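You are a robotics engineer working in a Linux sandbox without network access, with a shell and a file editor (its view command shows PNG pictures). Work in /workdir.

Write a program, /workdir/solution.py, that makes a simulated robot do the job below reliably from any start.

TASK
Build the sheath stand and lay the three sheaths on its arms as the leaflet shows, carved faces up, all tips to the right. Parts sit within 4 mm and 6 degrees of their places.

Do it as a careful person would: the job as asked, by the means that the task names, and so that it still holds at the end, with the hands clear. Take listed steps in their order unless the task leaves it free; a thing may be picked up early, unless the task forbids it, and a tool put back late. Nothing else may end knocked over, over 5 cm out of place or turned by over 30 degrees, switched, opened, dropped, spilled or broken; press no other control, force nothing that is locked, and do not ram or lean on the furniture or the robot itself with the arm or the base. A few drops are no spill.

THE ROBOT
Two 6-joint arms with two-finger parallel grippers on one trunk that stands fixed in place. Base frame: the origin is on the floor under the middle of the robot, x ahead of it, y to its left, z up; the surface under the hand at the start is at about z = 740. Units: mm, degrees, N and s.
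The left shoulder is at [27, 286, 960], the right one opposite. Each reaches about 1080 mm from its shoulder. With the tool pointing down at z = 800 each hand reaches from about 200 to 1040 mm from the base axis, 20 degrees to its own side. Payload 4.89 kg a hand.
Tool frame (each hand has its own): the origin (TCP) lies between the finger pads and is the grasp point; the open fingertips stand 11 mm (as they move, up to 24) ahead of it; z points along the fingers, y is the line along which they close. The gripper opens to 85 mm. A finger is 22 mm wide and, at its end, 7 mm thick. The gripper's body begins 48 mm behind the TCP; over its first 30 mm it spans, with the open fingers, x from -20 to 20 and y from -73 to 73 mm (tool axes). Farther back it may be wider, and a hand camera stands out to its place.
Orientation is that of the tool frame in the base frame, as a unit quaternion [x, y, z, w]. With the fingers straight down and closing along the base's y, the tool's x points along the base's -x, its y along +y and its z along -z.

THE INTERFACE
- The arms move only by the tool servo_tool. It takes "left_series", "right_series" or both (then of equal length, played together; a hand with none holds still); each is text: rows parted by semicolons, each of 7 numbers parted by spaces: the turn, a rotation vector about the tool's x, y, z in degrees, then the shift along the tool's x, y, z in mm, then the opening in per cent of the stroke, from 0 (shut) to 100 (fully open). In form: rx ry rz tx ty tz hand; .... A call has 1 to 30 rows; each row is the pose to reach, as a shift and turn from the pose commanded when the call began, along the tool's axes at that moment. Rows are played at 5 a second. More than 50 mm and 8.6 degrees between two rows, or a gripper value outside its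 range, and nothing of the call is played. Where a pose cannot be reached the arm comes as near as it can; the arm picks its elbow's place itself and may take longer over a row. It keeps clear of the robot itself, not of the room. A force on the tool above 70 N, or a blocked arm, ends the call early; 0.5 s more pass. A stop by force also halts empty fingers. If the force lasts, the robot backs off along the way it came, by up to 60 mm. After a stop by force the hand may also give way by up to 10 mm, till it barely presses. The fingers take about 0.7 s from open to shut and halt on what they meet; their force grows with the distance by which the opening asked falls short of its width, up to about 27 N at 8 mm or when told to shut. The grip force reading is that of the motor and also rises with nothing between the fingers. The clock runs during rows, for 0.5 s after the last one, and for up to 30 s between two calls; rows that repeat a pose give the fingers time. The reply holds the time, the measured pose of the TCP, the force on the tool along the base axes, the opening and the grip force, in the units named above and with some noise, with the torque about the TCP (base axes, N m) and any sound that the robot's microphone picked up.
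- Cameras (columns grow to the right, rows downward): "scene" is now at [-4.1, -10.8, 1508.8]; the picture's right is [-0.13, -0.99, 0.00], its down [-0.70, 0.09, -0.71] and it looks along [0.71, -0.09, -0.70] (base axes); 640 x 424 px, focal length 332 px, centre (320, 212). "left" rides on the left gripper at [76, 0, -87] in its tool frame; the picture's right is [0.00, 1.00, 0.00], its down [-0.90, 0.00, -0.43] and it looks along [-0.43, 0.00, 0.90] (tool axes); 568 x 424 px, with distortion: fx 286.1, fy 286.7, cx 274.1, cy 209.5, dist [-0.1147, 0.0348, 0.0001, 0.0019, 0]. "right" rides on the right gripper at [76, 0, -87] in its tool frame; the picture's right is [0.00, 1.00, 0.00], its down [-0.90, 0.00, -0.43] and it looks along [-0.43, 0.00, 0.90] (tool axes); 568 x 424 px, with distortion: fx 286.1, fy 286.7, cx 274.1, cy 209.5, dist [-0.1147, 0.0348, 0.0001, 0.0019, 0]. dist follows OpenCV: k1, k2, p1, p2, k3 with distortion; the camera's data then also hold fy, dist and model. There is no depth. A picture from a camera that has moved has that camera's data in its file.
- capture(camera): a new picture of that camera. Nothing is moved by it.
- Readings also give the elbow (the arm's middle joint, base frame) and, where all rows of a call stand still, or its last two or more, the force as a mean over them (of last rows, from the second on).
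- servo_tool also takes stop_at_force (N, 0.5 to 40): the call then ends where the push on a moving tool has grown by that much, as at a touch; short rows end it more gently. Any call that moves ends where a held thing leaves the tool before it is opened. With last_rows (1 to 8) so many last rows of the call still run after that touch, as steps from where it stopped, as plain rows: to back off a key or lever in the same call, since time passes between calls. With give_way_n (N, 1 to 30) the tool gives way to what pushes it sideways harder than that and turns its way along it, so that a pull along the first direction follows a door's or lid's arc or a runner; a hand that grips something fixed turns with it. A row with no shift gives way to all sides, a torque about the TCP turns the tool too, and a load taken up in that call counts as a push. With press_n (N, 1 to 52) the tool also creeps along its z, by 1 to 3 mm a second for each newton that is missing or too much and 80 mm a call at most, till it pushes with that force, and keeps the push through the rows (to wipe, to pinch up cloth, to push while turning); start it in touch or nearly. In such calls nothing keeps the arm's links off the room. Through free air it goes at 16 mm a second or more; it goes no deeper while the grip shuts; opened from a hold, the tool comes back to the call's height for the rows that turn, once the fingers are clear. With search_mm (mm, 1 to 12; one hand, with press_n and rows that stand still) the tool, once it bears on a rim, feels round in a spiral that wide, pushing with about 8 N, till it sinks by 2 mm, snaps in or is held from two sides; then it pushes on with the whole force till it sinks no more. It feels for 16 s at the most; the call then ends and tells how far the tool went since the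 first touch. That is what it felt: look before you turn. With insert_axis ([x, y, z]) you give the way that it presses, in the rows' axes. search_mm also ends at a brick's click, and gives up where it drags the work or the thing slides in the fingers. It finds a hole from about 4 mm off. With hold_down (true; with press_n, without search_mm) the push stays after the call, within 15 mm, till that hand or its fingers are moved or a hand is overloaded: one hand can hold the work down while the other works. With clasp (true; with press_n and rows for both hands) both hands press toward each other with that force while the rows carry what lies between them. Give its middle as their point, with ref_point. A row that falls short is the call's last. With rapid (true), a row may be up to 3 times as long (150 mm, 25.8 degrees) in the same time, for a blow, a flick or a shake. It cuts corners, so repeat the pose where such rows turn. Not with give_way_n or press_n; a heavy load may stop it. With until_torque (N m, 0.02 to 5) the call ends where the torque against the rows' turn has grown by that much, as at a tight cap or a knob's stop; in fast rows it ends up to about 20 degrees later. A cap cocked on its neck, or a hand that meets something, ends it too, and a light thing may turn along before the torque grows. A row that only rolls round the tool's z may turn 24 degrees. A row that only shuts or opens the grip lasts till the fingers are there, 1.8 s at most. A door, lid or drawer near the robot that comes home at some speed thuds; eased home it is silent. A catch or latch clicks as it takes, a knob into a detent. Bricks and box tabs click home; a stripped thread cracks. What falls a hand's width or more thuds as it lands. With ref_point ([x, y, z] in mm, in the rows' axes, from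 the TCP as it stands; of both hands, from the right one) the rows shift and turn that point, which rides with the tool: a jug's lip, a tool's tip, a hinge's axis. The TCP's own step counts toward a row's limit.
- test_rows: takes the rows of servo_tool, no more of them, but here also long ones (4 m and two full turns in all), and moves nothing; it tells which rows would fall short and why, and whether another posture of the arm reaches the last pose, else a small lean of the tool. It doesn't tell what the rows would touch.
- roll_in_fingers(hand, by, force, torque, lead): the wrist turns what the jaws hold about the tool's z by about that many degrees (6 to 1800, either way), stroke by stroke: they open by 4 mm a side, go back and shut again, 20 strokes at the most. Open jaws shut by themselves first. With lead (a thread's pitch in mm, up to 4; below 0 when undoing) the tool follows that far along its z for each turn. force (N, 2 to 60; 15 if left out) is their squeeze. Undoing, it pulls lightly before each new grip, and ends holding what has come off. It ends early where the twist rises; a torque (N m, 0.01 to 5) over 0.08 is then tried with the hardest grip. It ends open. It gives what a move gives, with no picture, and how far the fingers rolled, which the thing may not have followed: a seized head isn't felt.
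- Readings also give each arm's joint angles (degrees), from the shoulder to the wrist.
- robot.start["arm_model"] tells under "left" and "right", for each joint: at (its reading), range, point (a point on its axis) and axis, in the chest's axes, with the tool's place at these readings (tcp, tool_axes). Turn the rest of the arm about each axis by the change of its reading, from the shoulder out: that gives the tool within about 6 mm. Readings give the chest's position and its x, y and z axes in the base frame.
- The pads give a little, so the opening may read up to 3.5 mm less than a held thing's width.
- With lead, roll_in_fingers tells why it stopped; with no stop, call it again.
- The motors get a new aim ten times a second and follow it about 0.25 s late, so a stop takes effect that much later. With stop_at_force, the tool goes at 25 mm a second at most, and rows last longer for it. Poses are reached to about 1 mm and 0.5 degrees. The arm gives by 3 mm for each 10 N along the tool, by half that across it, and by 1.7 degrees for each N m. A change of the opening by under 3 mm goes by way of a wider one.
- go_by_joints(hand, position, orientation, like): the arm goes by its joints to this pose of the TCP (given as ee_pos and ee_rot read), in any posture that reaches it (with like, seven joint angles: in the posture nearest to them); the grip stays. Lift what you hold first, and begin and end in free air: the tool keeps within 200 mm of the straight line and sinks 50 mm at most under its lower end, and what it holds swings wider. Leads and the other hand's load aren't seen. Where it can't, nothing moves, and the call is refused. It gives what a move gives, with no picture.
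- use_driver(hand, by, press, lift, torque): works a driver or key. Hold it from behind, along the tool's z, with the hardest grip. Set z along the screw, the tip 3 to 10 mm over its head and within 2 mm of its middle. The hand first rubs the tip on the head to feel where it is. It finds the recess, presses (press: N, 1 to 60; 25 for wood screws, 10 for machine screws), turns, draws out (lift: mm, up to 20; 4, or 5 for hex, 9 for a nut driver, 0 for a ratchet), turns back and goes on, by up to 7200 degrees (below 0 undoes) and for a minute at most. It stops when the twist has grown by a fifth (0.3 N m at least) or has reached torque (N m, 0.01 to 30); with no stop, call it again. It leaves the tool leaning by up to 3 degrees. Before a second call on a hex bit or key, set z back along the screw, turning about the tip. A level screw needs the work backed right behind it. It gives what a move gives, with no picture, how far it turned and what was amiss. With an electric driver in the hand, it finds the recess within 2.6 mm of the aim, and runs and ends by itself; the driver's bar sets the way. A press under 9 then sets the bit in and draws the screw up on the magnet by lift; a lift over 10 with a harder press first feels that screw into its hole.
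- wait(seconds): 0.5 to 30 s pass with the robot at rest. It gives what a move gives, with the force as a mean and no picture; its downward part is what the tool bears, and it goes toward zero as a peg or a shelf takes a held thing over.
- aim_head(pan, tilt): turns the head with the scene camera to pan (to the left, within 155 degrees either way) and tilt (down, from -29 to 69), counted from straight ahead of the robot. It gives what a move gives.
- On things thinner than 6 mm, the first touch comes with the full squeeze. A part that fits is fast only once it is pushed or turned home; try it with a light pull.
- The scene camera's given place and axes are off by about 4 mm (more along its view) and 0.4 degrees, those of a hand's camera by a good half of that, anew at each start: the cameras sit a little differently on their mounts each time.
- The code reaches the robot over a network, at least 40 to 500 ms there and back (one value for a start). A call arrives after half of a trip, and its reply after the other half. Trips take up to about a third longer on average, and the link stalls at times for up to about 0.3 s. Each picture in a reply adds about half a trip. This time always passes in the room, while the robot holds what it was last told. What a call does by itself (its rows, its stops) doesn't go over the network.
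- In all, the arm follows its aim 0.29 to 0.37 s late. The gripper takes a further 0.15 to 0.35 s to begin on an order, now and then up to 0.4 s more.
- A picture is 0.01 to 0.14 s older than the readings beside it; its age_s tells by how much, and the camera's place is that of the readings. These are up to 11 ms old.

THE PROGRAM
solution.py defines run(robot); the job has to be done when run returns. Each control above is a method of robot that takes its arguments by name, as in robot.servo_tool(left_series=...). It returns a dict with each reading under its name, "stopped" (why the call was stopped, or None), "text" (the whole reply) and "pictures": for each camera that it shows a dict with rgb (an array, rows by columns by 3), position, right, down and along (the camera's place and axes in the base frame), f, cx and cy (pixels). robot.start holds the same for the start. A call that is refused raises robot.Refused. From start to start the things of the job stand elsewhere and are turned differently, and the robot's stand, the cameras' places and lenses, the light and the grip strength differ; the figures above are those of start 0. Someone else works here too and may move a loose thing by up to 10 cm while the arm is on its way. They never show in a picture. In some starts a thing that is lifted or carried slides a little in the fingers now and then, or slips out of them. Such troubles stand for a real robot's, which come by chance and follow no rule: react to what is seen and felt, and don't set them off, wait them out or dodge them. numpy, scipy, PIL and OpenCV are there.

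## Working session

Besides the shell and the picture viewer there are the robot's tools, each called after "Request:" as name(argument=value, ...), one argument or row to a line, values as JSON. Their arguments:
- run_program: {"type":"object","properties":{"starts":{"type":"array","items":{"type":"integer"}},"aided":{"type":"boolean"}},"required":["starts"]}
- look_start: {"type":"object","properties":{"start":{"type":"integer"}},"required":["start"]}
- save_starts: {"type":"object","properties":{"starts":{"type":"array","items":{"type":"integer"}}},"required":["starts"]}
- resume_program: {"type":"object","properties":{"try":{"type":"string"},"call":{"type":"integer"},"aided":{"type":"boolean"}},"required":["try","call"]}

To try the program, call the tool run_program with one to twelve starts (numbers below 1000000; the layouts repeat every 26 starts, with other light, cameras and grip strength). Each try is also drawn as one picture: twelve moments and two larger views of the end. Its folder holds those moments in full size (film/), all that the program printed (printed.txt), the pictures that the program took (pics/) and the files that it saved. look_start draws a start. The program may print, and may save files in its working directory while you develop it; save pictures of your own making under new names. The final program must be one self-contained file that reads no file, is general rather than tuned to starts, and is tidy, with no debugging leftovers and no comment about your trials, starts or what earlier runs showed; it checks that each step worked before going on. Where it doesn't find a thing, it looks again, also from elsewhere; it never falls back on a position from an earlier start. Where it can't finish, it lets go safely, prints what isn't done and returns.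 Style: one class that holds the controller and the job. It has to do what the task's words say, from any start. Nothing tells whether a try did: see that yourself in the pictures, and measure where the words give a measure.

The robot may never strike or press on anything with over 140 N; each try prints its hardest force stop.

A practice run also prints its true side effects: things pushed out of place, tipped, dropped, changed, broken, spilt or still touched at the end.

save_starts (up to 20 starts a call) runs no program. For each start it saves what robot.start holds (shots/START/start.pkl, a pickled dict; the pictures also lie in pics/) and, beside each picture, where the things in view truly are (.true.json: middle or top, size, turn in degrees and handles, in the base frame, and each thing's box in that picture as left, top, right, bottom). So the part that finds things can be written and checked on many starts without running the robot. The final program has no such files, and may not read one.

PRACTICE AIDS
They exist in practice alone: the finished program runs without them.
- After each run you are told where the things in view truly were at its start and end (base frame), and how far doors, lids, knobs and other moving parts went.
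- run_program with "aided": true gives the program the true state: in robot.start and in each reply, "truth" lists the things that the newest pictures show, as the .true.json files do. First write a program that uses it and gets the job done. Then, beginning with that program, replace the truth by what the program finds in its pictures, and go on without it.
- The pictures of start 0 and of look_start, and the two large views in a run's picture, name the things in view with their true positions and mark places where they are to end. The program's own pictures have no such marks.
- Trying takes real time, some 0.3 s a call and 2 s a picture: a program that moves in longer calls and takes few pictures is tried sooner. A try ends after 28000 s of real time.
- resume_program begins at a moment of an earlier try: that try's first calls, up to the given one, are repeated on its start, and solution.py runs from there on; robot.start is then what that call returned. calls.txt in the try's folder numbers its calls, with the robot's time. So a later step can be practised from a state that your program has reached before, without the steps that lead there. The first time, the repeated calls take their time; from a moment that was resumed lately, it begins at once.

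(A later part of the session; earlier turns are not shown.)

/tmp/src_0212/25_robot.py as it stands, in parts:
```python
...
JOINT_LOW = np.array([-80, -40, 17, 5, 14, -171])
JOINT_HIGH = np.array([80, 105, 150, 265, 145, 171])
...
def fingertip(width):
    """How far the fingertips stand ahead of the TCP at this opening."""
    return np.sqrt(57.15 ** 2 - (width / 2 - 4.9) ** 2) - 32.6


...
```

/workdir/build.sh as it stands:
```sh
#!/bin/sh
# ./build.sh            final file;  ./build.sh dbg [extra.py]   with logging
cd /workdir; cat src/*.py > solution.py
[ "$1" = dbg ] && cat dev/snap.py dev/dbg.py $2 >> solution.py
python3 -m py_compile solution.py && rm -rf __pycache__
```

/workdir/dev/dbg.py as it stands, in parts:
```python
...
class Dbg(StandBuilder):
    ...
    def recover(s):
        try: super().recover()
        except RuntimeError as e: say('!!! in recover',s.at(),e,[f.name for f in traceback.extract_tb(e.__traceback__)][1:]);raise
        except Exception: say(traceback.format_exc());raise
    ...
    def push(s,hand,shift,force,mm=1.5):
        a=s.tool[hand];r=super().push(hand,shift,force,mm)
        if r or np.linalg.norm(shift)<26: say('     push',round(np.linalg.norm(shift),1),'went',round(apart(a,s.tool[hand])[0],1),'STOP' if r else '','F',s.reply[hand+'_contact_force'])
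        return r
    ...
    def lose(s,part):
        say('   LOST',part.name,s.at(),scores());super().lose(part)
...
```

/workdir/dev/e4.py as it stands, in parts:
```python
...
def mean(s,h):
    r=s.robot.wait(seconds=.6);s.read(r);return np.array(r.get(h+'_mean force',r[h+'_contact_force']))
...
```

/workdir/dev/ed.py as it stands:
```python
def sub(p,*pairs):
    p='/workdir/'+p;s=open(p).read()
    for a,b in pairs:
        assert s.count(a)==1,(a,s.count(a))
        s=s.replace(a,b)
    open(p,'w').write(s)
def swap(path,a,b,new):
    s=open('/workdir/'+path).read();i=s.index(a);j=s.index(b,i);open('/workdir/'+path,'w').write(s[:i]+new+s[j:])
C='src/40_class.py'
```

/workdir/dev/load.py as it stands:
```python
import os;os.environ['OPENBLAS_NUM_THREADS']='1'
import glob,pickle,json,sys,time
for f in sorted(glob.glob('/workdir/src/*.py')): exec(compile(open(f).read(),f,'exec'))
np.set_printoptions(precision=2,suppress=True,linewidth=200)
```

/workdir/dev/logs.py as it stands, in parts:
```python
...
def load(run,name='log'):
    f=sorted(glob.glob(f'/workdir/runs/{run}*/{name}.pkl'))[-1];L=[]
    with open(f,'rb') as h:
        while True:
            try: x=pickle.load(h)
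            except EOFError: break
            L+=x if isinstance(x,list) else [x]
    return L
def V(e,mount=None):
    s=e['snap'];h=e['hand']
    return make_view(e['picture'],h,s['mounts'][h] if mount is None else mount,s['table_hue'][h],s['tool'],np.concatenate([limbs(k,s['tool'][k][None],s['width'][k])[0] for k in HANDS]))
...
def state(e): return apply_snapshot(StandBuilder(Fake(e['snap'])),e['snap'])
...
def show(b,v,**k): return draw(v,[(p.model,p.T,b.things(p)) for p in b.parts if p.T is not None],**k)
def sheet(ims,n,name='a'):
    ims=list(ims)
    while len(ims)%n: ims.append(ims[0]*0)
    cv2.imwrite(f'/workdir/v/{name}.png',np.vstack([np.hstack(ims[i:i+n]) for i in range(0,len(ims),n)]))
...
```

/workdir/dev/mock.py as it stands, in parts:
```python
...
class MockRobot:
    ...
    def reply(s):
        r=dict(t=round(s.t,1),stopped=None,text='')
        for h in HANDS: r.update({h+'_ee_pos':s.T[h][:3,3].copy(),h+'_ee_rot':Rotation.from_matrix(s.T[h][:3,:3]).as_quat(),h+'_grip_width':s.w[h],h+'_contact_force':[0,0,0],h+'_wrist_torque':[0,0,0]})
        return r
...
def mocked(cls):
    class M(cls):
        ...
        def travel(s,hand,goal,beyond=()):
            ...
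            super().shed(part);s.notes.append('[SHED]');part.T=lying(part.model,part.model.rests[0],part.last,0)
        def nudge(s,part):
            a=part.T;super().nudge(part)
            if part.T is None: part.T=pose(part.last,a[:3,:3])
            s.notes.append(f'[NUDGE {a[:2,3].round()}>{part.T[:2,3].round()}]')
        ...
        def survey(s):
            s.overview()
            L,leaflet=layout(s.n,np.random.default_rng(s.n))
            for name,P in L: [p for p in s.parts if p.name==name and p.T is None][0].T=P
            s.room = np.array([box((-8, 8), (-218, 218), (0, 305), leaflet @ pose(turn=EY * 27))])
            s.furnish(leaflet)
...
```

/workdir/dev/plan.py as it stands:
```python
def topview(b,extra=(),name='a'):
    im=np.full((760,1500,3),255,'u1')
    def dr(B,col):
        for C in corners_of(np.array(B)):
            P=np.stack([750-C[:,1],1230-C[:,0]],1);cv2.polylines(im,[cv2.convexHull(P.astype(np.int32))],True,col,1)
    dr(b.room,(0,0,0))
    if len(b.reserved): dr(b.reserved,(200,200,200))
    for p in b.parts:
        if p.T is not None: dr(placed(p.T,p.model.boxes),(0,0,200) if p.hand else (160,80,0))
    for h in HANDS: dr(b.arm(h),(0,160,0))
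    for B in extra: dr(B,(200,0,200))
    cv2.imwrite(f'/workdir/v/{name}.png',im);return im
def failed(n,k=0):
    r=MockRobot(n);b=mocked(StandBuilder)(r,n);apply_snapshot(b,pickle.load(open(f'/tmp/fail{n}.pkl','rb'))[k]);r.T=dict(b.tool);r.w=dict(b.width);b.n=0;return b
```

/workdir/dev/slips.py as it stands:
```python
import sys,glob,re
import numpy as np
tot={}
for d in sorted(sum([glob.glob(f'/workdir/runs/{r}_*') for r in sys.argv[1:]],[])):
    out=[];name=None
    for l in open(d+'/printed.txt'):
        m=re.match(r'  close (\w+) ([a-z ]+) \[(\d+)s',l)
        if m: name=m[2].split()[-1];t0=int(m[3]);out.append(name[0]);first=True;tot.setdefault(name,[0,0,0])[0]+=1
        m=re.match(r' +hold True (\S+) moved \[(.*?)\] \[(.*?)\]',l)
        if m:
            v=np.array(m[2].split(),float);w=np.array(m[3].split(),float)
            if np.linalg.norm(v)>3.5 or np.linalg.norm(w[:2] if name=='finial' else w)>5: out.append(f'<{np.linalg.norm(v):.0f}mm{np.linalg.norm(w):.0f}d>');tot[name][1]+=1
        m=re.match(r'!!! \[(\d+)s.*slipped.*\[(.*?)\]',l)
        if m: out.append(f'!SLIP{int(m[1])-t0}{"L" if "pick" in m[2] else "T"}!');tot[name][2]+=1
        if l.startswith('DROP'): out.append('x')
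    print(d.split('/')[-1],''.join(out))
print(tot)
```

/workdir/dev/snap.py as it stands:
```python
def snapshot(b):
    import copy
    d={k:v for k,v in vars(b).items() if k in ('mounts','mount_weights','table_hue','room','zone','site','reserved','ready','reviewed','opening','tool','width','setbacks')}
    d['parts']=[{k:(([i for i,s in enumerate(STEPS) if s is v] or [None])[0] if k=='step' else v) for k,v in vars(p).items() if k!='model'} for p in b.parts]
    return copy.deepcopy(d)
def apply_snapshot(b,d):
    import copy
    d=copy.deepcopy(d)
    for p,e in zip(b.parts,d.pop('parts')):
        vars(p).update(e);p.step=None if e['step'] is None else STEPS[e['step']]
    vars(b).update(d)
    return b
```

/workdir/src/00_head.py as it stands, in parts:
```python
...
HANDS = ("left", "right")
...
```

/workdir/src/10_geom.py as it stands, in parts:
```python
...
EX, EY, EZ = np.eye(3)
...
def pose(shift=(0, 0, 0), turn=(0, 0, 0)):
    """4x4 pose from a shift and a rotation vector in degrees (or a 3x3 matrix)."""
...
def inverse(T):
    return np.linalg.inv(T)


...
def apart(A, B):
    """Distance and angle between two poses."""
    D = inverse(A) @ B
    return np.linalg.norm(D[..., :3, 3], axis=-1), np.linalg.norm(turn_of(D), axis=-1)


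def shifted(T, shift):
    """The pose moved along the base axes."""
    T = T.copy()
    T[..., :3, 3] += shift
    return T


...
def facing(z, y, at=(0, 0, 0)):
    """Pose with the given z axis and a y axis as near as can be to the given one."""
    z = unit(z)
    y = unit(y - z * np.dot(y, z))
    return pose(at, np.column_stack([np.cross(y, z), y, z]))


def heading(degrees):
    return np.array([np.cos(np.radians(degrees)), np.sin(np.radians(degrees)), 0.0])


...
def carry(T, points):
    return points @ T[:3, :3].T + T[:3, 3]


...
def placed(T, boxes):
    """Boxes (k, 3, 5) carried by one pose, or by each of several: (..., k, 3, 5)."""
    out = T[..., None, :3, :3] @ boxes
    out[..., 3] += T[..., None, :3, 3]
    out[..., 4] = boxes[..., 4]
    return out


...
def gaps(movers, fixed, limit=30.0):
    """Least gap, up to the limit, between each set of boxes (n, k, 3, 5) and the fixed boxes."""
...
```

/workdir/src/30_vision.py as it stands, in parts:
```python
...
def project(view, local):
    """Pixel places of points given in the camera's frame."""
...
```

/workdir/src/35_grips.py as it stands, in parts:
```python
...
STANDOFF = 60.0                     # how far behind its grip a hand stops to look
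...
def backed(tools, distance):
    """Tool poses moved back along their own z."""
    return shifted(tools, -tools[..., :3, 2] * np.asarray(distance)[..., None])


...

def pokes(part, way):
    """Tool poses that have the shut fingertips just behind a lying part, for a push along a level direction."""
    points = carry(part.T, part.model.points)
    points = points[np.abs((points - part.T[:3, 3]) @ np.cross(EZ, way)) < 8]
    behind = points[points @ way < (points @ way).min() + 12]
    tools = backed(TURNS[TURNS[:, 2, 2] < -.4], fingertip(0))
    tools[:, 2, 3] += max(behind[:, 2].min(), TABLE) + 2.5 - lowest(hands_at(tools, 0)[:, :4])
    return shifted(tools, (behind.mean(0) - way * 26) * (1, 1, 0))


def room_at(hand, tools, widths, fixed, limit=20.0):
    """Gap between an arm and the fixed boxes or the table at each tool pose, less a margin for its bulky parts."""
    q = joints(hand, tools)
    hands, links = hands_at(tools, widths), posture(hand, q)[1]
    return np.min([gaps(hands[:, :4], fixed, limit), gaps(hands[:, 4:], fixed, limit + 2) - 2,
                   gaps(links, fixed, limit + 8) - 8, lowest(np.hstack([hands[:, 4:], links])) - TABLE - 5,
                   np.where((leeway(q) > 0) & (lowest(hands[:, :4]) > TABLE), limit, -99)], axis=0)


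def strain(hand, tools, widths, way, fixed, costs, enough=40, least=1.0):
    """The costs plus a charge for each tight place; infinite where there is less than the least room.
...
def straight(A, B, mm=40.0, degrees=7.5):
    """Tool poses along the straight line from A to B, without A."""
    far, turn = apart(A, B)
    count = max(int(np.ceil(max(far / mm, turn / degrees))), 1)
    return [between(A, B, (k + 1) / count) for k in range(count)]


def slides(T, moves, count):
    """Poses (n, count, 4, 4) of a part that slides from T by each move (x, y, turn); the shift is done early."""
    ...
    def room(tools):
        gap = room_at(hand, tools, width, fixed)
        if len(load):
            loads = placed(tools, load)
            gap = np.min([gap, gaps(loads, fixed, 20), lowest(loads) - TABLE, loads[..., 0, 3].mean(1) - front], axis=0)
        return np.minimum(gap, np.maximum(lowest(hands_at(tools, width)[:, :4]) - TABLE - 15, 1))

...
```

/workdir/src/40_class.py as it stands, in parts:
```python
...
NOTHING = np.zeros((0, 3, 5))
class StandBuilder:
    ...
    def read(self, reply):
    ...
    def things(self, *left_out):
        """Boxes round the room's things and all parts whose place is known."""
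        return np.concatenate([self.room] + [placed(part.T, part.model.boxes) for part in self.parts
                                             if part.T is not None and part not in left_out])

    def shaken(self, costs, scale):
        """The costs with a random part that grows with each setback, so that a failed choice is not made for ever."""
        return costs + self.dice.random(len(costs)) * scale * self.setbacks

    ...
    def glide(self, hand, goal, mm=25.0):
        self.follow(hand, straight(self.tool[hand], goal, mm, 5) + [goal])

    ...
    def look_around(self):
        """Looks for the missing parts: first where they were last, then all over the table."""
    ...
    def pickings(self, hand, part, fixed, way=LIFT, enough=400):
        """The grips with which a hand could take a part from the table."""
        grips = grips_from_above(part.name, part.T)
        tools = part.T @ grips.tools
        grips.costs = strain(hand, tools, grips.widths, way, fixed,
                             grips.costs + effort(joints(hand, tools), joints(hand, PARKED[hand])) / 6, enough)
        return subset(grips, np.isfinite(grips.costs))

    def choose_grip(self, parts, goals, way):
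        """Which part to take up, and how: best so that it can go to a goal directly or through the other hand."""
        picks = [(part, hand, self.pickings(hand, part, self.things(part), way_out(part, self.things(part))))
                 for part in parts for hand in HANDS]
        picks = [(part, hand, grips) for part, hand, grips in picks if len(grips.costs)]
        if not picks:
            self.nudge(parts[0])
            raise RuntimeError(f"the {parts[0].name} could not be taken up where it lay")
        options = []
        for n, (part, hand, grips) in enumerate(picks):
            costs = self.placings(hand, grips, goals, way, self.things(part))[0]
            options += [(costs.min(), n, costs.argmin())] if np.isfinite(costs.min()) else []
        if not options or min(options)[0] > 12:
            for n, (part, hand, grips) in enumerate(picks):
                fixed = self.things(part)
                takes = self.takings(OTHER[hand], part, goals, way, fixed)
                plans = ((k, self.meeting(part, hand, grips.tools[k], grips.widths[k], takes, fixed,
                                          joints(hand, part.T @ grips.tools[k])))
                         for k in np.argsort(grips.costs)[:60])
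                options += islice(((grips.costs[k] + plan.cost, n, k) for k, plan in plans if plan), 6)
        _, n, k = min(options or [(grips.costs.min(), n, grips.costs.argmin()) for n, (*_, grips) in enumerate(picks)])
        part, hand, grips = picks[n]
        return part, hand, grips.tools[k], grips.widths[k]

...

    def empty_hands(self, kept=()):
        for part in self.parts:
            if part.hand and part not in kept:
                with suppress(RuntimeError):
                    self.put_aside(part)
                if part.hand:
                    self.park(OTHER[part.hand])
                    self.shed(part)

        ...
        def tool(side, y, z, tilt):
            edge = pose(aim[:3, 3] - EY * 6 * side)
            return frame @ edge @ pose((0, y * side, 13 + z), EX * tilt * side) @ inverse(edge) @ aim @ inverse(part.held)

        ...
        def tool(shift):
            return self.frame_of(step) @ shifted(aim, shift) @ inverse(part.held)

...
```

Request:
run_program(
  starts=[53,56,27],
  aided=true,
)

```text
start 53: the program ran to its end; ended at 355 s after 182 calls; force stops 0; side effects: none; picture: runs/021_start53/film.png
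truly, at the start (base frame, mm): stand base middle [988.0, -81.0, 754.0], turned -71.0 degrees; stand upright middle [824.0, 121.0, 750.0], turned 103.0 degrees; brass finial middle [961.0, 274.0, 755.0], turned 60.0 degrees; stand arm middle [789.0, 17.0, 751.0], turned 145.0 degrees; stand arm middle [795.0, -56.0, 751.0], turned -96.0 degrees; stand arm middle [707.0, -64.0, 751.0], turned 6.0 degrees; stand upright middle [845.0, 205.0, 750.0], turned 82.0 degrees; brass finial middle [1093.0, 303.0, 755.0], turned -48.0 degrees; stand arm middle [794.0, -205.0, 751.0], turned -77.0 degrees; stand arm middle [789.0, -130.0, 751.0], turned -151.0 degrees; stand arm middle [749.0, -257.0, 751.0], turned -99.0 degrees; stand rail middle [859.0, 356.0, 753.0], turned -59.0 degrees; dark finished sheath middle [949.0, -505.0, 750.0], turned -170.0 degrees; red finished sheath middle [845.0, -325.0, 750.0], turned -174.0 degrees; pale finished sheath middle [861.0, -406.0, 750.0], turned 176.0 degrees
truly, at the end (base frame, mm): stand base middle [988.0, -81.0, 754.0], turned -71.0 degrees; stand upright middle [824.0, 121.0, 750.0], turned 103.0 degrees; brass finial middle [814.0, 298.0, 755.0], turned 92.0 degrees; stand arm middle [789.0, 17.0, 751.0], turned 145.0 degrees; stand arm middle [795.0, -56.0, 751.0], turned -96.0 degrees; stand arm middle [707.0, -64.0, 751.0], turned 6.0 degrees; stand upright middle [845.0, 205.0, 750.0], turned 82.0 degrees; brass finial middle [1093.0, 303.0, 755.0], turned -48.0 degrees; stand arm middle [794.0, -205.0, 751.0], turned -77.0 degrees; stand arm middle [789.0, -130.0, 751.0], turned -151.0 degrees; stand arm middle [749.0, -257.0, 751.0], turned -99.0 degrees; stand rail middle [859.0, 356.0, 753.0], turned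 -59.0 degrees; dark finished sheath middle [949.0, -505.0, 750.0], turned -170.0 degrees; red finished sheath middle [845.0, -325.0, 750.0], turned -174.0 degrees; pale finished sheath middle [861.0, -406.0, 750.0], turned 176.0 degrees
0 left tilt 40 gf 19.5 [ 4. 14.]/0 [ 3. 15.]/0 [ 3. 15.]/1
1 left tilt 40 gf 19.7 [-0. 17.]/0 [-1. 17.]/0 [-0. 18.]/3
2 left tilt 40 gf 20.5 [-0. 16.]/0 [ 0. 17.]/0 [-1. 17.]/0
3 left tilt 40 gf 19.9 [ 1. 18.]/3 [ 2. 18.]/5 [ 2. 19.]/5
4 left tilt 40 gf 19.9 [-0. 16.]/0 [-0. 17.]/3 [-1. 17.]/3
5 left tilt 40 gf 19.7 [ 0. 16.]/0 [ 1. 16.]/0 [ 0. 16.]/0
5 !! the finial slipped out of the fingers 11.4 ['[ 0. 16.]/0', '[ 1. 16.]/0', '[ 0. 16.]/0'] stopped in row 7 (left hand): the held thing left the tool; the commanded pose is now the measured one
6 left tilt 50 gf 19.4 [-0. 24.]/90 [ 0. 24.]/90 [-0. 23.]/90
7 left tilt 40 gf 19.6 [ 0. 16.]/0 [ 0. 16.]/0 [ 0. 16.]/0

start 56: the program crashed; ended at 70 s after 21 calls; force stops 0; side effects: none; picture: runs/021_start56/film.png
truly, at the start (base frame, mm): stand base middle [905.0, -100.0, 754.0], turned -90.0 degrees; stand upright middle [793.0, 119.0, 750.0], turned 92.0 degrees; brass finial middle [1032.0, 182.0, 755.0], turned -61.0 degrees; stand arm middle [712.0, 35.0, 751.0], turned 120.0 degrees; stand arm middle [706.0, -30.0, 751.0], turned -109.0 degrees; stand arm middle [795.0, -91.0, 751.0], turned 5.0 degrees; stand upright middle [810.0, 209.0, 750.0], turned 81.0 degrees; brass finial middle [1012.0, -93.0, 755.0], turned 66.0 degrees; stand arm middle [702.0, -90.0, 751.0], turned 101.0 degrees; stand arm middle [741.0, -177.0, 751.0], turned -66.0 degrees; stand arm middle [764.0, -245.0, 751.0], turned -120.0 degrees; stand rail middle [757.0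, 320.0, 753.0], turned -178.0 degrees; dark finished sheath middle [943.0, -572.0, 750.0], turned -150.0 degrees; red finished sheath middle [813.0, -335.0, 750.0], turned 179.0 degrees; pale finished sheath middle [930.0, -410.0, 750.0], turned 178.0 degrees
truly, at the end (base frame, mm): stand base middle [905.0, -100.0, 754.0], turned -90.0 degrees; stand upright middle [793.0, 119.0, 750.0], turned 92.0 degrees; brass finial middle [1032.0, 182.0, 755.0], turned -61.0 degrees; stand arm middle [712.0, 35.0, 751.0], turned 120.0 degrees; stand arm middle [706.0, -30.0, 751.0], turned -109.0 degrees; stand arm middle [795.0, -91.0, 751.0], turned 5.0 degrees; stand upright middle [810.0, 209.0, 750.0], turned 81.0 degrees; brass finial middle [1046.0, -167.0, 755.0], turned 112.0 degrees; stand arm middle [702.0, -90.0, 751.0], turned 101.0 degrees; stand arm middle [741.0, -177.0, 751.0], turned -66.0 degrees; stand rail middle [757.0, 320.0, 753.0], turned -178.0 degrees; stand leaflet middle [1179.0, -91.0, 873.0], turned -87.0 degrees
Traceback (most recent call last):
  File "solution.py", line 2054, in run
    part,index=b.fetch([part],spots,LIFT);h=part.hand;t0=b.reply['t'];out=[]
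               ~~~~~~~^^^^^^^^^^^^^^^^^^^
  File "solution.py", line 1521, in fetch
    part = next((part for part in parts if part.hand), None) or self.pick(parts, goals, way)
                                                                ~~~~~~~~~^^^^^^^^^^^^^^^^^^^
  File "solution.py", line 1470, in pick
    part, hand, grip, width = self.choose_grip(parts, goals, way)
                              ~~~~~~~~~~~~~~~~^^^^^^^^^^^^^^^^^^^
  File "solution.py", line 1412, in choose_grip
    raise RuntimeError(f"the {parts[0].name} could not be taken up where it lay")
RuntimeError: the finial could not be taken up where it lay

During handling of the above exception, another exception occurred:

Traceback (most recent call last):
  File "solution.py", line 2067, in run
    _say(n,'!!',e,round(b.reply['t']-t0,1),out,b.reply['stopped']);b.recover()
                                     ^^
UnboundLocalError: cannot access local variable 't0' where it is not associated with a value

start 27: the program ran to its end; ended at 322 s after 176 calls; force stops 0; side effects: none; picture: runs/021_start27/film.png
truly, at the start (base frame, mm): stand base middle [988.0, -81.0, 754.0], turned -71.0 degrees; stand upright middle [824.0, 121.0, 750.0], turned 103.0 degrees; brass finial middle [961.0, 274.0, 755.0], turned 60.0 degrees; stand arm middle [789.0, 17.0, 751.0], turned 145.0 degrees; stand arm middle [795.0, -56.0, 751.0], turned -96.0 degrees; stand arm middle [707.0, -64.0, 751.0], turned 6.0 degrees; stand upright middle [845.0, 205.0, 750.0], turned 82.0 degrees; brass finial middle [1093.0, 303.0, 755.0], turned -48.0 degrees; stand arm middle [794.0, -205.0, 751.0], turned -77.0 degrees; stand arm middle [789.0, -130.0, 751.0], turned -151.0 degrees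; stand arm middle [749.0, -257.0, 751.0], turned -99.0 degrees; stand rail middle [859.0, 356.0, 753.0], turned -59.0 degrees; dark finished sheath middle [949.0, -505.0, 750.0], turned -170.0 degrees; red finished sheath middle [845.0, -325.0, 750.0], turned -174.0 degrees; pale finished sheath middle [861.0, -406.0, 750.0], turned 176.0 degrees
truly, at the end (base frame, mm): stand base middle [988.0, -81.0, 754.0], turned -71.0 degrees; stand upright middle [824.0, 121.0, 750.0], turned 103.0 degrees; brass finial middle [812.0, 304.0, 755.0], turned -23.0 degrees; stand arm middle [789.0, 17.0, 751.0], turned 145.0 degrees; stand arm middle [795.0, -56.0, 751.0], turned -96.0 degrees; stand arm middle [707.0, -64.0, 751.0], turned 6.0 degrees; stand upright middle [845.0, 205.0, 750.0], turned 82.0 degrees; brass finial middle [1093.0, 303.0, 755.0], turned -48.0 degrees; stand arm middle [794.0, -205.0, 751.0], turned -77.0 degrees; stand arm middle [789.0, -130.0, 751.0], turned -151.0 degrees; stand arm middle [749.0, -257.0, 751.0], turned -99.0 degrees; stand rail middle [859.0, 356.0, 753.0], turned -59.0 degrees; dark finished sheath middle [949.0, -505.0, 750.0], turned -170.0 degrees; red finished sheath middle [845.0, -325.0, 750.0], turned -174.0 degrees; pale finished sheath middle [861.0, -406.0, 750.0], turned 176.0 degrees
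0 left tilt 40 gf 32.9 [ 1. 16.]/0 [ 2. 16.]/0 [ 1. 15.]/0
1 left tilt 40 gf 32.6 [-1. 16.]/0 [-1. 16.]/0 [-1. 15.]/0
2 left tilt 40 gf 33.3 [-1. 17.]/0 [-0. 17.]/0 [-1. 17.]/0
3 left tilt 40 gf 32.9 [ 0. 17.]/0 [ 0. 17.]/0 [ 0. 16.]/1
4 left tilt 40 gf 32.7 [-1. 18.]/0 [-1. 18.]/0 [-0. 18.]/0
5 left tilt 40 gf 32.7 [-0. 18.]/0 [-1. 18.]/0 [-1. 18.]/0
6 left tilt 40 gf 32.9 [-0. 17.]/0 [-0. 16.]/1 [-0. 17.]/0
7 left tilt 40 gf 33.0 [ 0. 17.]/0 [-1. 17.]/0 [-0. 18.]/0
```

```bash
cd /workdir
cat > t.py <<'EOF'
exec(open('dev/logs.py').read());exec(open('dev/mock.py').read());exec(open('dev/plan.py').read())
L=load('021_start56');b=state(L[-1]);p=[p for p in b.parts if p.name=='finial' and p.T[1,3]<0][0];print(p.T[:3,3],b.room[0][:,3],b.zone)
base=placed(b.base.T,b.base.model.boxes)
for nm,fx in (('none',NOTHING),('room',b.room),('base',base),('both',np.concatenate([b.room,base]))):
    for h in HANDS[1:]:
        g=b.pickings(h,p,fx);print(nm,h,len(g.costs),np.sort(g.costs)[:3],np.unique(np.degrees(np.arccos(-(p.T@g.tools)[:,2,2])).round()))
for y in (0,-50,-100,-150,-200,-300,-400):
    row=[]
    for x in range(1000,1140,10):
        p.T=pose((x,y,754.5));g=b.pickings('right',p,NOTHING,enough=3);row.append(x if len(g.costs) else 0)
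    print(y,max(row))
print(JOINT_LOW,JOINT_HIGH);d=pickle.load(open('shots/0/start.pkl','rb'));print([j['range'] for j in d['arm_model']['left']['joints']] if 'joints' in d['arm_model']['left'] else d['arm_model']['left'])
EOF
python3 t.py
```

```text
Traceback (most recent call last):
  File "/workdir/t.py", line 2, in <module>
    L=load('021_start56');b=state(L[-1]);p=[p for p in b.parts if p.name=='finial' and p.T[1,3]<0][0];print(p.T[:3,3],b.room[0][:,3],b.zone)
                                                                                       ~~~^^^^^
TypeError: 'NoneType' object is not subscriptable
```

```bash
cd /workdir; sed -i 's/^L=load.*$/L=load("021_start56");b=state(L[-1]);print([(q.name,None if q.T is None else q.T[:2,3].round()) for q in b.parts if q.name=="finial"],len(L));p=[p for p in b.parts if p.name=="finial"][0];p.T=pose((1046,-167,754.5));print(b.room[0][:,3],b.zone)/' t.py; python3 t.py; head -5 runs/021_start56/printed.txt | cut -c1-200
```

```text
[('finial', None), ('finial', None)] 8
Traceback (most recent call last):
  File "solution.py", line 2054, in run
    part,index=b.fetch([part],spots,LIFT);h=part.hand;t0=b.reply['t'];out=[]
               ~~~~~~~^^^^^^^^^^^^^^^^^^^
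  File "solution.py", line 1521, in fetchTraceback (most recent call last):
  File "/workdir/t.py", line 2, in <module>
    L=load("021_start56");b=state(L[-1]);print([(q.name,None if q.T is None else q.T[:2,3].round()) for q in b.parts if q.name=="finial"],len(L));p=[p for p in b.parts if p.name=="finial"][0];p.T=pose((1046,-167,754.5));print(b.room[0][:,3],b.zone)
                                                                                                                                                                                                                                  ~~~~~~^^^
IndexError: index 0 is out of bounds for axis 0 with size 0
```

```bash
cd /workdir; cat > /tmp/e.py <<'EOF'
exec(open('/workdir/dev/ed.py').read())
G='src/35_grips.py'
swap(G,'def pokes','def room_at','''def pokes(part):
    """Tool poses that have the lower edge of the shut fingertips on top of a lying part, here or there along it."""
    points, long = carry(part.T, part.model.points), part.T[:3, part.model.half.argmax()] * part.model.half.max()
    tools = np.array([pose(turn=EZ * turn) @ pose(turn=EY * tilt) @ facing(-EZ, EY)
                      @ pose((-11 * np.sign(tilt), 0, -fingertip(0)))
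                      for turn in range(0, 360, 20) for tilt in (-55, -40, -25, -10, 10, 25, 40, 55)])
    spots = [part.T[:3, 3] + long * share for share in (0, -.4, .4, -.8, .8)[:1 + 4 * (part.model.half.max() > 20)]]
    return np.concatenate([shifted(tools, (*spot[:2], points[np.hypot(*(points - spot).T[:2]) < 30, 2].max()))
                           for spot in spots])


''')
swap(C,'    def nudge','    def empty_hands','''    def drag(self, part):
        """Draws a part that cannot be gripped toward a freer place, with the shut fingertips pressed on it."""
        fixed, tools = self.things(part), pokes(part)
        moves = np.array([heading(turn) * far for far in (0, 40, 80, 120) for turn in range(0, 360, 15)])
        poses = slides(part.T, moves, 16)[:, :7]
        room = gaps(placed(poses, part.model.boxes).reshape(-1, 1, 3, 5), fixed, 40).reshape(len(moves), 7, -1)
        costs = np.linalg.norm((poses[:, -1, :2, 3] - (790, 0)) / (6, 25), axis=1) - room[:, -1].mean(1)
        useful = ((costs < costs[0] - 2) & (room.min((1, 2)) > min(room[0, 0].min(), 4) - 2)
                  & (poses[:, -1, 0, 3] > self.zone[0][0] + 60))
        for move, hand in product(moves[useful][np.argsort(self.shaken(costs[useful], 3))], HANDS):
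            efforts = strain(hand, tools, np.zeros(len(tools)), np.linspace(0, move, 5)[1:], fixed,
                             apart(part.T, tools)[0] / 40 + tools[:, 2, 2])
            if np.isfinite(efforts.min()):
                tool, self.opening[hand] = tools[efforts.argmin()], 0
                self.travel(hand, backed(tool, STANDOFF), [tool, shifted(tool, move)])
                self.glide(hand, shifted(tool, EZ * 8), 12)
                if self.push(hand, -EZ * 30, 3):
                    self.servo(hand, straight(self.tool[hand], shifted(self.tool[hand], move), 6), press_n=4,
                               insert_axis=list(-tool[2, :3]))
                    part.T = shifted(part.T, move)
                self.glide(hand, backed(shifted(self.tool[hand], EZ * 8), STANDOFF), 12)
                return self.lose(part)

''')
sub(C,('self.nudge(parts[0])','self.drag(parts[0])'))
for f in ('dev/dbg.py','dev/mock.py'):
    s=open('/workdir/'+f).read().replace('nudge','drag');open('/workdir/'+f,'w').write(s)
EOF
python3 /tmp/e.py
cat > dev/x1.py <<'EOF'
_say=say
def say(*a): pass
class X(Dbg):
    def servo(s,hand,poses,**o):
        a=s.tool[hand];r=super().servo(hand,poses,**o)
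        if 'press_n' in o: _say('   drag',hand,'tilt',round(np.degrees(np.arccos(-a[2,2]))),'went',(s.tool[hand]-a)[:3,3],'F',s.reply[hand+'_contact_force'],r)
        return r
def run(robot):
    b=X(robot);b.survey();b.site=b.base.T
    for name in ('rail','dark sheath','arm','upright','finial'):
        try:
            part=max([p for p in b.parts if p.name==name],key=lambda p:p.T[0,3]);a=part.T;t=time.process_time()
            b.drag(part)
            if part.T is None: want=part.last;b.look_around();_say(name,'from',a[:3,3],'wanted',want-a[:3,3],'moved',part.T[:3,3]-a[:3,3],'turn',round(apart(a,part.T)[1]),'cpu',round(time.process_time()-t))
            else: _say(name,'no drag')
        except RuntimeError as e: _say(name,'!!',e);b.recover()
EOF
./build.sh dbg dev/x1.py
```

```text
(no output)
```

Request:
run_program(
  starts=[25,6],
  aided=true,
)

```text
start 25: the program ran to its end; ended at 194 s after 73 calls; force stops 0; side effects: none; picture: runs/022_start25/film.png
truly, at the start (base frame, mm): stand base middle [891.0, 63.0, 754.0], turned -90.0 degrees; stand upright middle [837.0, 253.0, 750.0], turned 95.0 degrees; brass finial middle [1009.0, 50.0, 755.0], turned 105.0 degrees; stand arm middle [713.0, 172.0, 751.0], turned 110.0 degrees; stand arm middle [704.0, 121.0, 751.0], turned -94.0 degrees; stand arm middle [697.0, 68.0, 751.0], turned -93.0 degrees; stand upright middle [816.0, 358.0, 750.0], turned 85.0 degrees; brass finial middle [1001.0, 182.0, 755.0], turned 54.0 degrees; stand arm middle [741.0, 21.0, 751.0], turned -110.0 degrees; stand arm middle [701.0, -40.0, 751.0], turned -102.0 degrees; stand arm middle [690.0, -82.0, 751.0], turned 88.0 degrees; stand rail middle [1056.0, 412.0, 753.0], turned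 -20.0 degrees; dark finished sheath middle [871.0, -435.0, 750.0], turned -77.0 degrees; red finished sheath middle [883.0, -108.0, 750.0], turned -177.0 degrees; pale finished sheath middle [797.0, -212.0, 750.0], turned 174.0 degrees
truly, at the end (base frame, mm): stand base middle [891.0, 63.0, 754.0], turned -90.0 degrees; stand upright middle [802.0, 262.0, 750.0], turned 95.0 degrees; brass finial middle [1009.0, 50.0, 755.0], turned 105.0 degrees; stand arm middle [713.0, 172.0, 751.0], turned 110.0 degrees; stand arm middle [704.0, 121.0, 751.0], turned -94.0 degrees; stand arm middle [697.0, 68.0, 751.0], turned -93.0 degrees; stand upright middle [816.0, 358.0, 750.0], turned 85.0 degrees; brass finial middle [1001.0, 182.0, 755.0], turned 54.0 degrees; stand arm middle [759.0, 10.0, 751.0], turned -109.0 degrees; stand arm middle [701.0, -40.0, 751.0], turned -102.0 degrees; stand arm middle [690.0, -82.0, 751.0], turned 88.0 degrees; stand rail middle [947.0, 439.0, 753.0], turned -21.0 degrees; dark finished sheath middle [871.0, -435.0, 750.0], turned -77.0 degrees; red finished sheath middle [883.0, -108.0, 750.0], turned -177.0 degrees; pale finished sheath middle [797.0, -212.0, 750.0], turned 174.0 degrees; stand leaflet middle [1173.0, 98.0, 873.0], turned -96.0 degrees
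   drag left tilt 40 went [-115.3   28.9   -0.2] F [1.9, 0.5, 1.8] None
rail from [1055.44  411.61  753.  ] wanted [-115.91   31.06    0.  ] moved [-108.45   27.08   -0.  ] turn 0 cpu 10
   drag right tilt 10 went [-77.8  20.3 -18.6] F [1.1, -0.3, 1.2] None
dark sheath from [ 871.17 -434.67  750.  ] wanted [-77.27  20.71   0.  ] moved [-0.95  0.19  0.  ] turn 180 cpu 12
   drag left tilt 25 went [ 27.9 -29.   -1.2] F [0.3, -0.3, -0.2] None
arm from [740.94  21.81 751.5 ] wanted [ 28.28 -28.28   0.  ] moved [ 17.79 -11.48  -0.01] turn 2 cpu 9
   drag left tilt 10 went [-38.2   9.6   0.1] F [1.8, -2.1, 3.1] None
upright from [837.08 253.32 750.01] wanted [-38.64  10.35   0.  ] moved [-34.86   9.27  -0.02] turn 0 cpu 16
finial no drag

start 6: the program ran to its end; ended at 236 s after 84 calls; force stops 0; side effects: none; picture: runs/022_start6/film.png
truly, at the start (base frame, mm): stand base middle [1006.0, 106.0, 754.0], turned 84.0 degrees; stand upright middle [829.0, 301.0, 750.0], turned 95.0 degrees; brass finial middle [652.0, 256.0, 755.0], turned 63.0 degrees; stand arm middle [830.0, 121.0, 751.0], turned -123.0 degrees; stand arm middle [714.0, 159.0, 751.0], turned -90.0 degrees; stand arm middle [843.0, 226.0, 751.0], turned -80.0 degrees; stand upright middle [871.0, 427.0, 750.0], turned 81.0 degrees; brass finial middle [1107.0, 405.0, 755.0], turned -154.0 degrees; stand arm middle [709.0, 92.0, 751.0], turned -88.0 degrees; stand arm middle [693.0, 59.0, 751.0], turned -83.0 degrees; stand arm middle [802.0, 18.0, 751.0], turned -114.0 degrees; stand rail middle [833.0, 576.0, 753.0], turned -14.0 degrees; dark finished sheath middle [863.0, -357.0, 750.0], turned -174.0 degrees; red finished sheath middle [861.0, -97.0, 750.0],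 turned 9.0 degrees; pale finished sheath middle [831.0, -237.0, 750.0], turned -161.0 degrees
truly, at the end (base frame, mm): stand base middle [1006.0, 106.0, 754.0], turned 84.0 degrees; stand upright middle [829.0, 301.0, 750.0], turned 95.0 degrees; brass finial middle [652.0, 256.0, 755.0], turned 63.0 degrees; stand arm middle [830.0, 121.0, 751.0], turned -123.0 degrees; stand arm middle [714.0, 159.0, 751.0], turned -90.0 degrees; stand arm middle [823.0, 220.0, 751.0], turned -80.0 degrees; stand upright middle [797.0, 407.0, 750.0], turned 81.0 degrees; brass finial middle [1108.0, 405.0, 755.0], turned -154.0 degrees; stand arm middle [709.0, 92.0, 751.0], turned -88.0 degrees; stand arm middle [693.0, 59.0, 751.0], turned -83.0 degrees; stand arm middle [802.0, 18.0, 751.0], turned -114.0 degrees; stand rail middle [765.0, 538.0, 753.0], turned -13.0 degrees; dark finished sheath middle [863.0, -357.0, 750.0], turned -174.0 degrees; red finished sheath middle [861.0, -97.0, 750.0], turned 9.0 degrees; pale finished sheath middle [831.0, -237.0, 750.0], turned -161.0 degrees; stand leaflet middle [1212.0, 93.0, 873.0], turned -90.0 degrees
   drag left tilt 10 went [-68.6 -39.2   0. ] F [1.1, 1.0, 3.3] None
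rail from [832.73 575.88 753.  ] wanted [-69.28 -40.     0.  ] moved [-67.15 -37.83  -0.  ] turn 1 cpu 10
   drag left tilt 40 went [-76.6  20.8 -14.2] F [2.7, 0.1, 4.7] None
dark sheath from [ 863.17 -355.14  750.  ] wanted [-77.27  20.71   0.  ] moved [ 0.72 -1.48  0.  ] turn 0 cpu 11
   drag left tilt 10 went [-38.2 -10.5   0. ] F [2.2, 1.1, 4.8] None
arm from [843.86 225.74 751.5 ] wanted [-38.64 -10.35   0.  ] moved [-21.08  -5.68  -0.  ] turn 0 cpu 9
   drag left tilt 10 went [-76.3 -20.5   0.1] F [1.8, 1.3, 3.5] None
upright from [869.45 427.52 750.  ] wanted [-77.27 -20.71   0.  ] moved [-74.2  -19.59   0.01] turn 0 cpu 16
   drag left tilt 40 went [-118.8   -0.4  -20.1] F [2.5, 0.3, 4.1] None
finial from [1107.62  404.25  754.5 ] wanted [-120.    0.    0.] moved [ 0.5  -0.17  0.  ] turn 174 cpu 15
```

```bash
cd /workdir; cat > t.py <<'EOF'
exec(open('dev/logs.py').read())
L=load('018_start58');es=L[150:153];b=state(es[0]);vs=[V(e) for e in es]
ims=[]
for v in vs:
    im=show(b,v,scale=1);p=project(v,carry(inverse(v.T),np.array([944,111,779.])));cv2.circle(im,tuple(p.astype(int)),25,(0,0,255));ims.append(im)
ims+=[np.dstack([(v.stuff['brass']*255).astype('u1')]*3) for v in vs]
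sheet(ims,3)
EOF
python3 t.py
```

```text
(no output)
```

View /workdir/v/a.png

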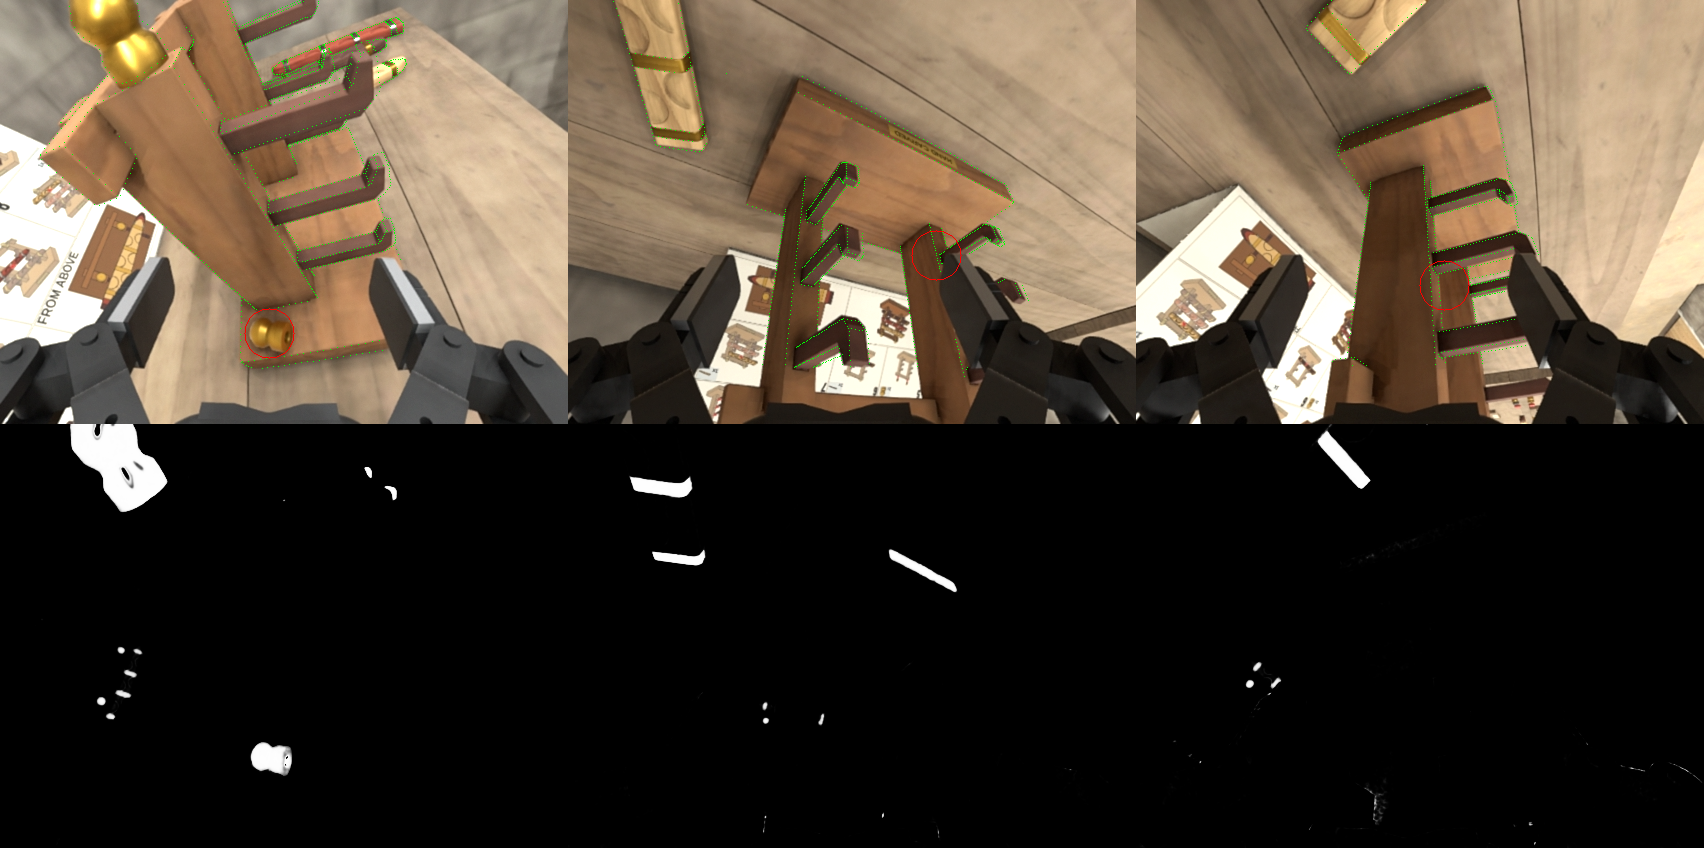

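```bash
cd /workdir; cat build.sh; wc -l src/*.py
```

```text
#!/bin/sh
# ./build.sh            final file;  ./build.sh dbg [extra.py]   with logging
cd /workdir; cat src/*.py > solution.py
[ "$1" = dbg ] && cat dev/snap.py dev/dbg.py $2 >> solution.py
python3 -m py_compile solution.py && rm -rf __pycache__
    15 src/00_head.py
   138 src/10_geom.py
   150 src/20_shapes.py
    91 src/25_robot.py
   404 src/30_vision.py
   206 src/35_grips.py
   923 src/40_class.py
  1927 total
```

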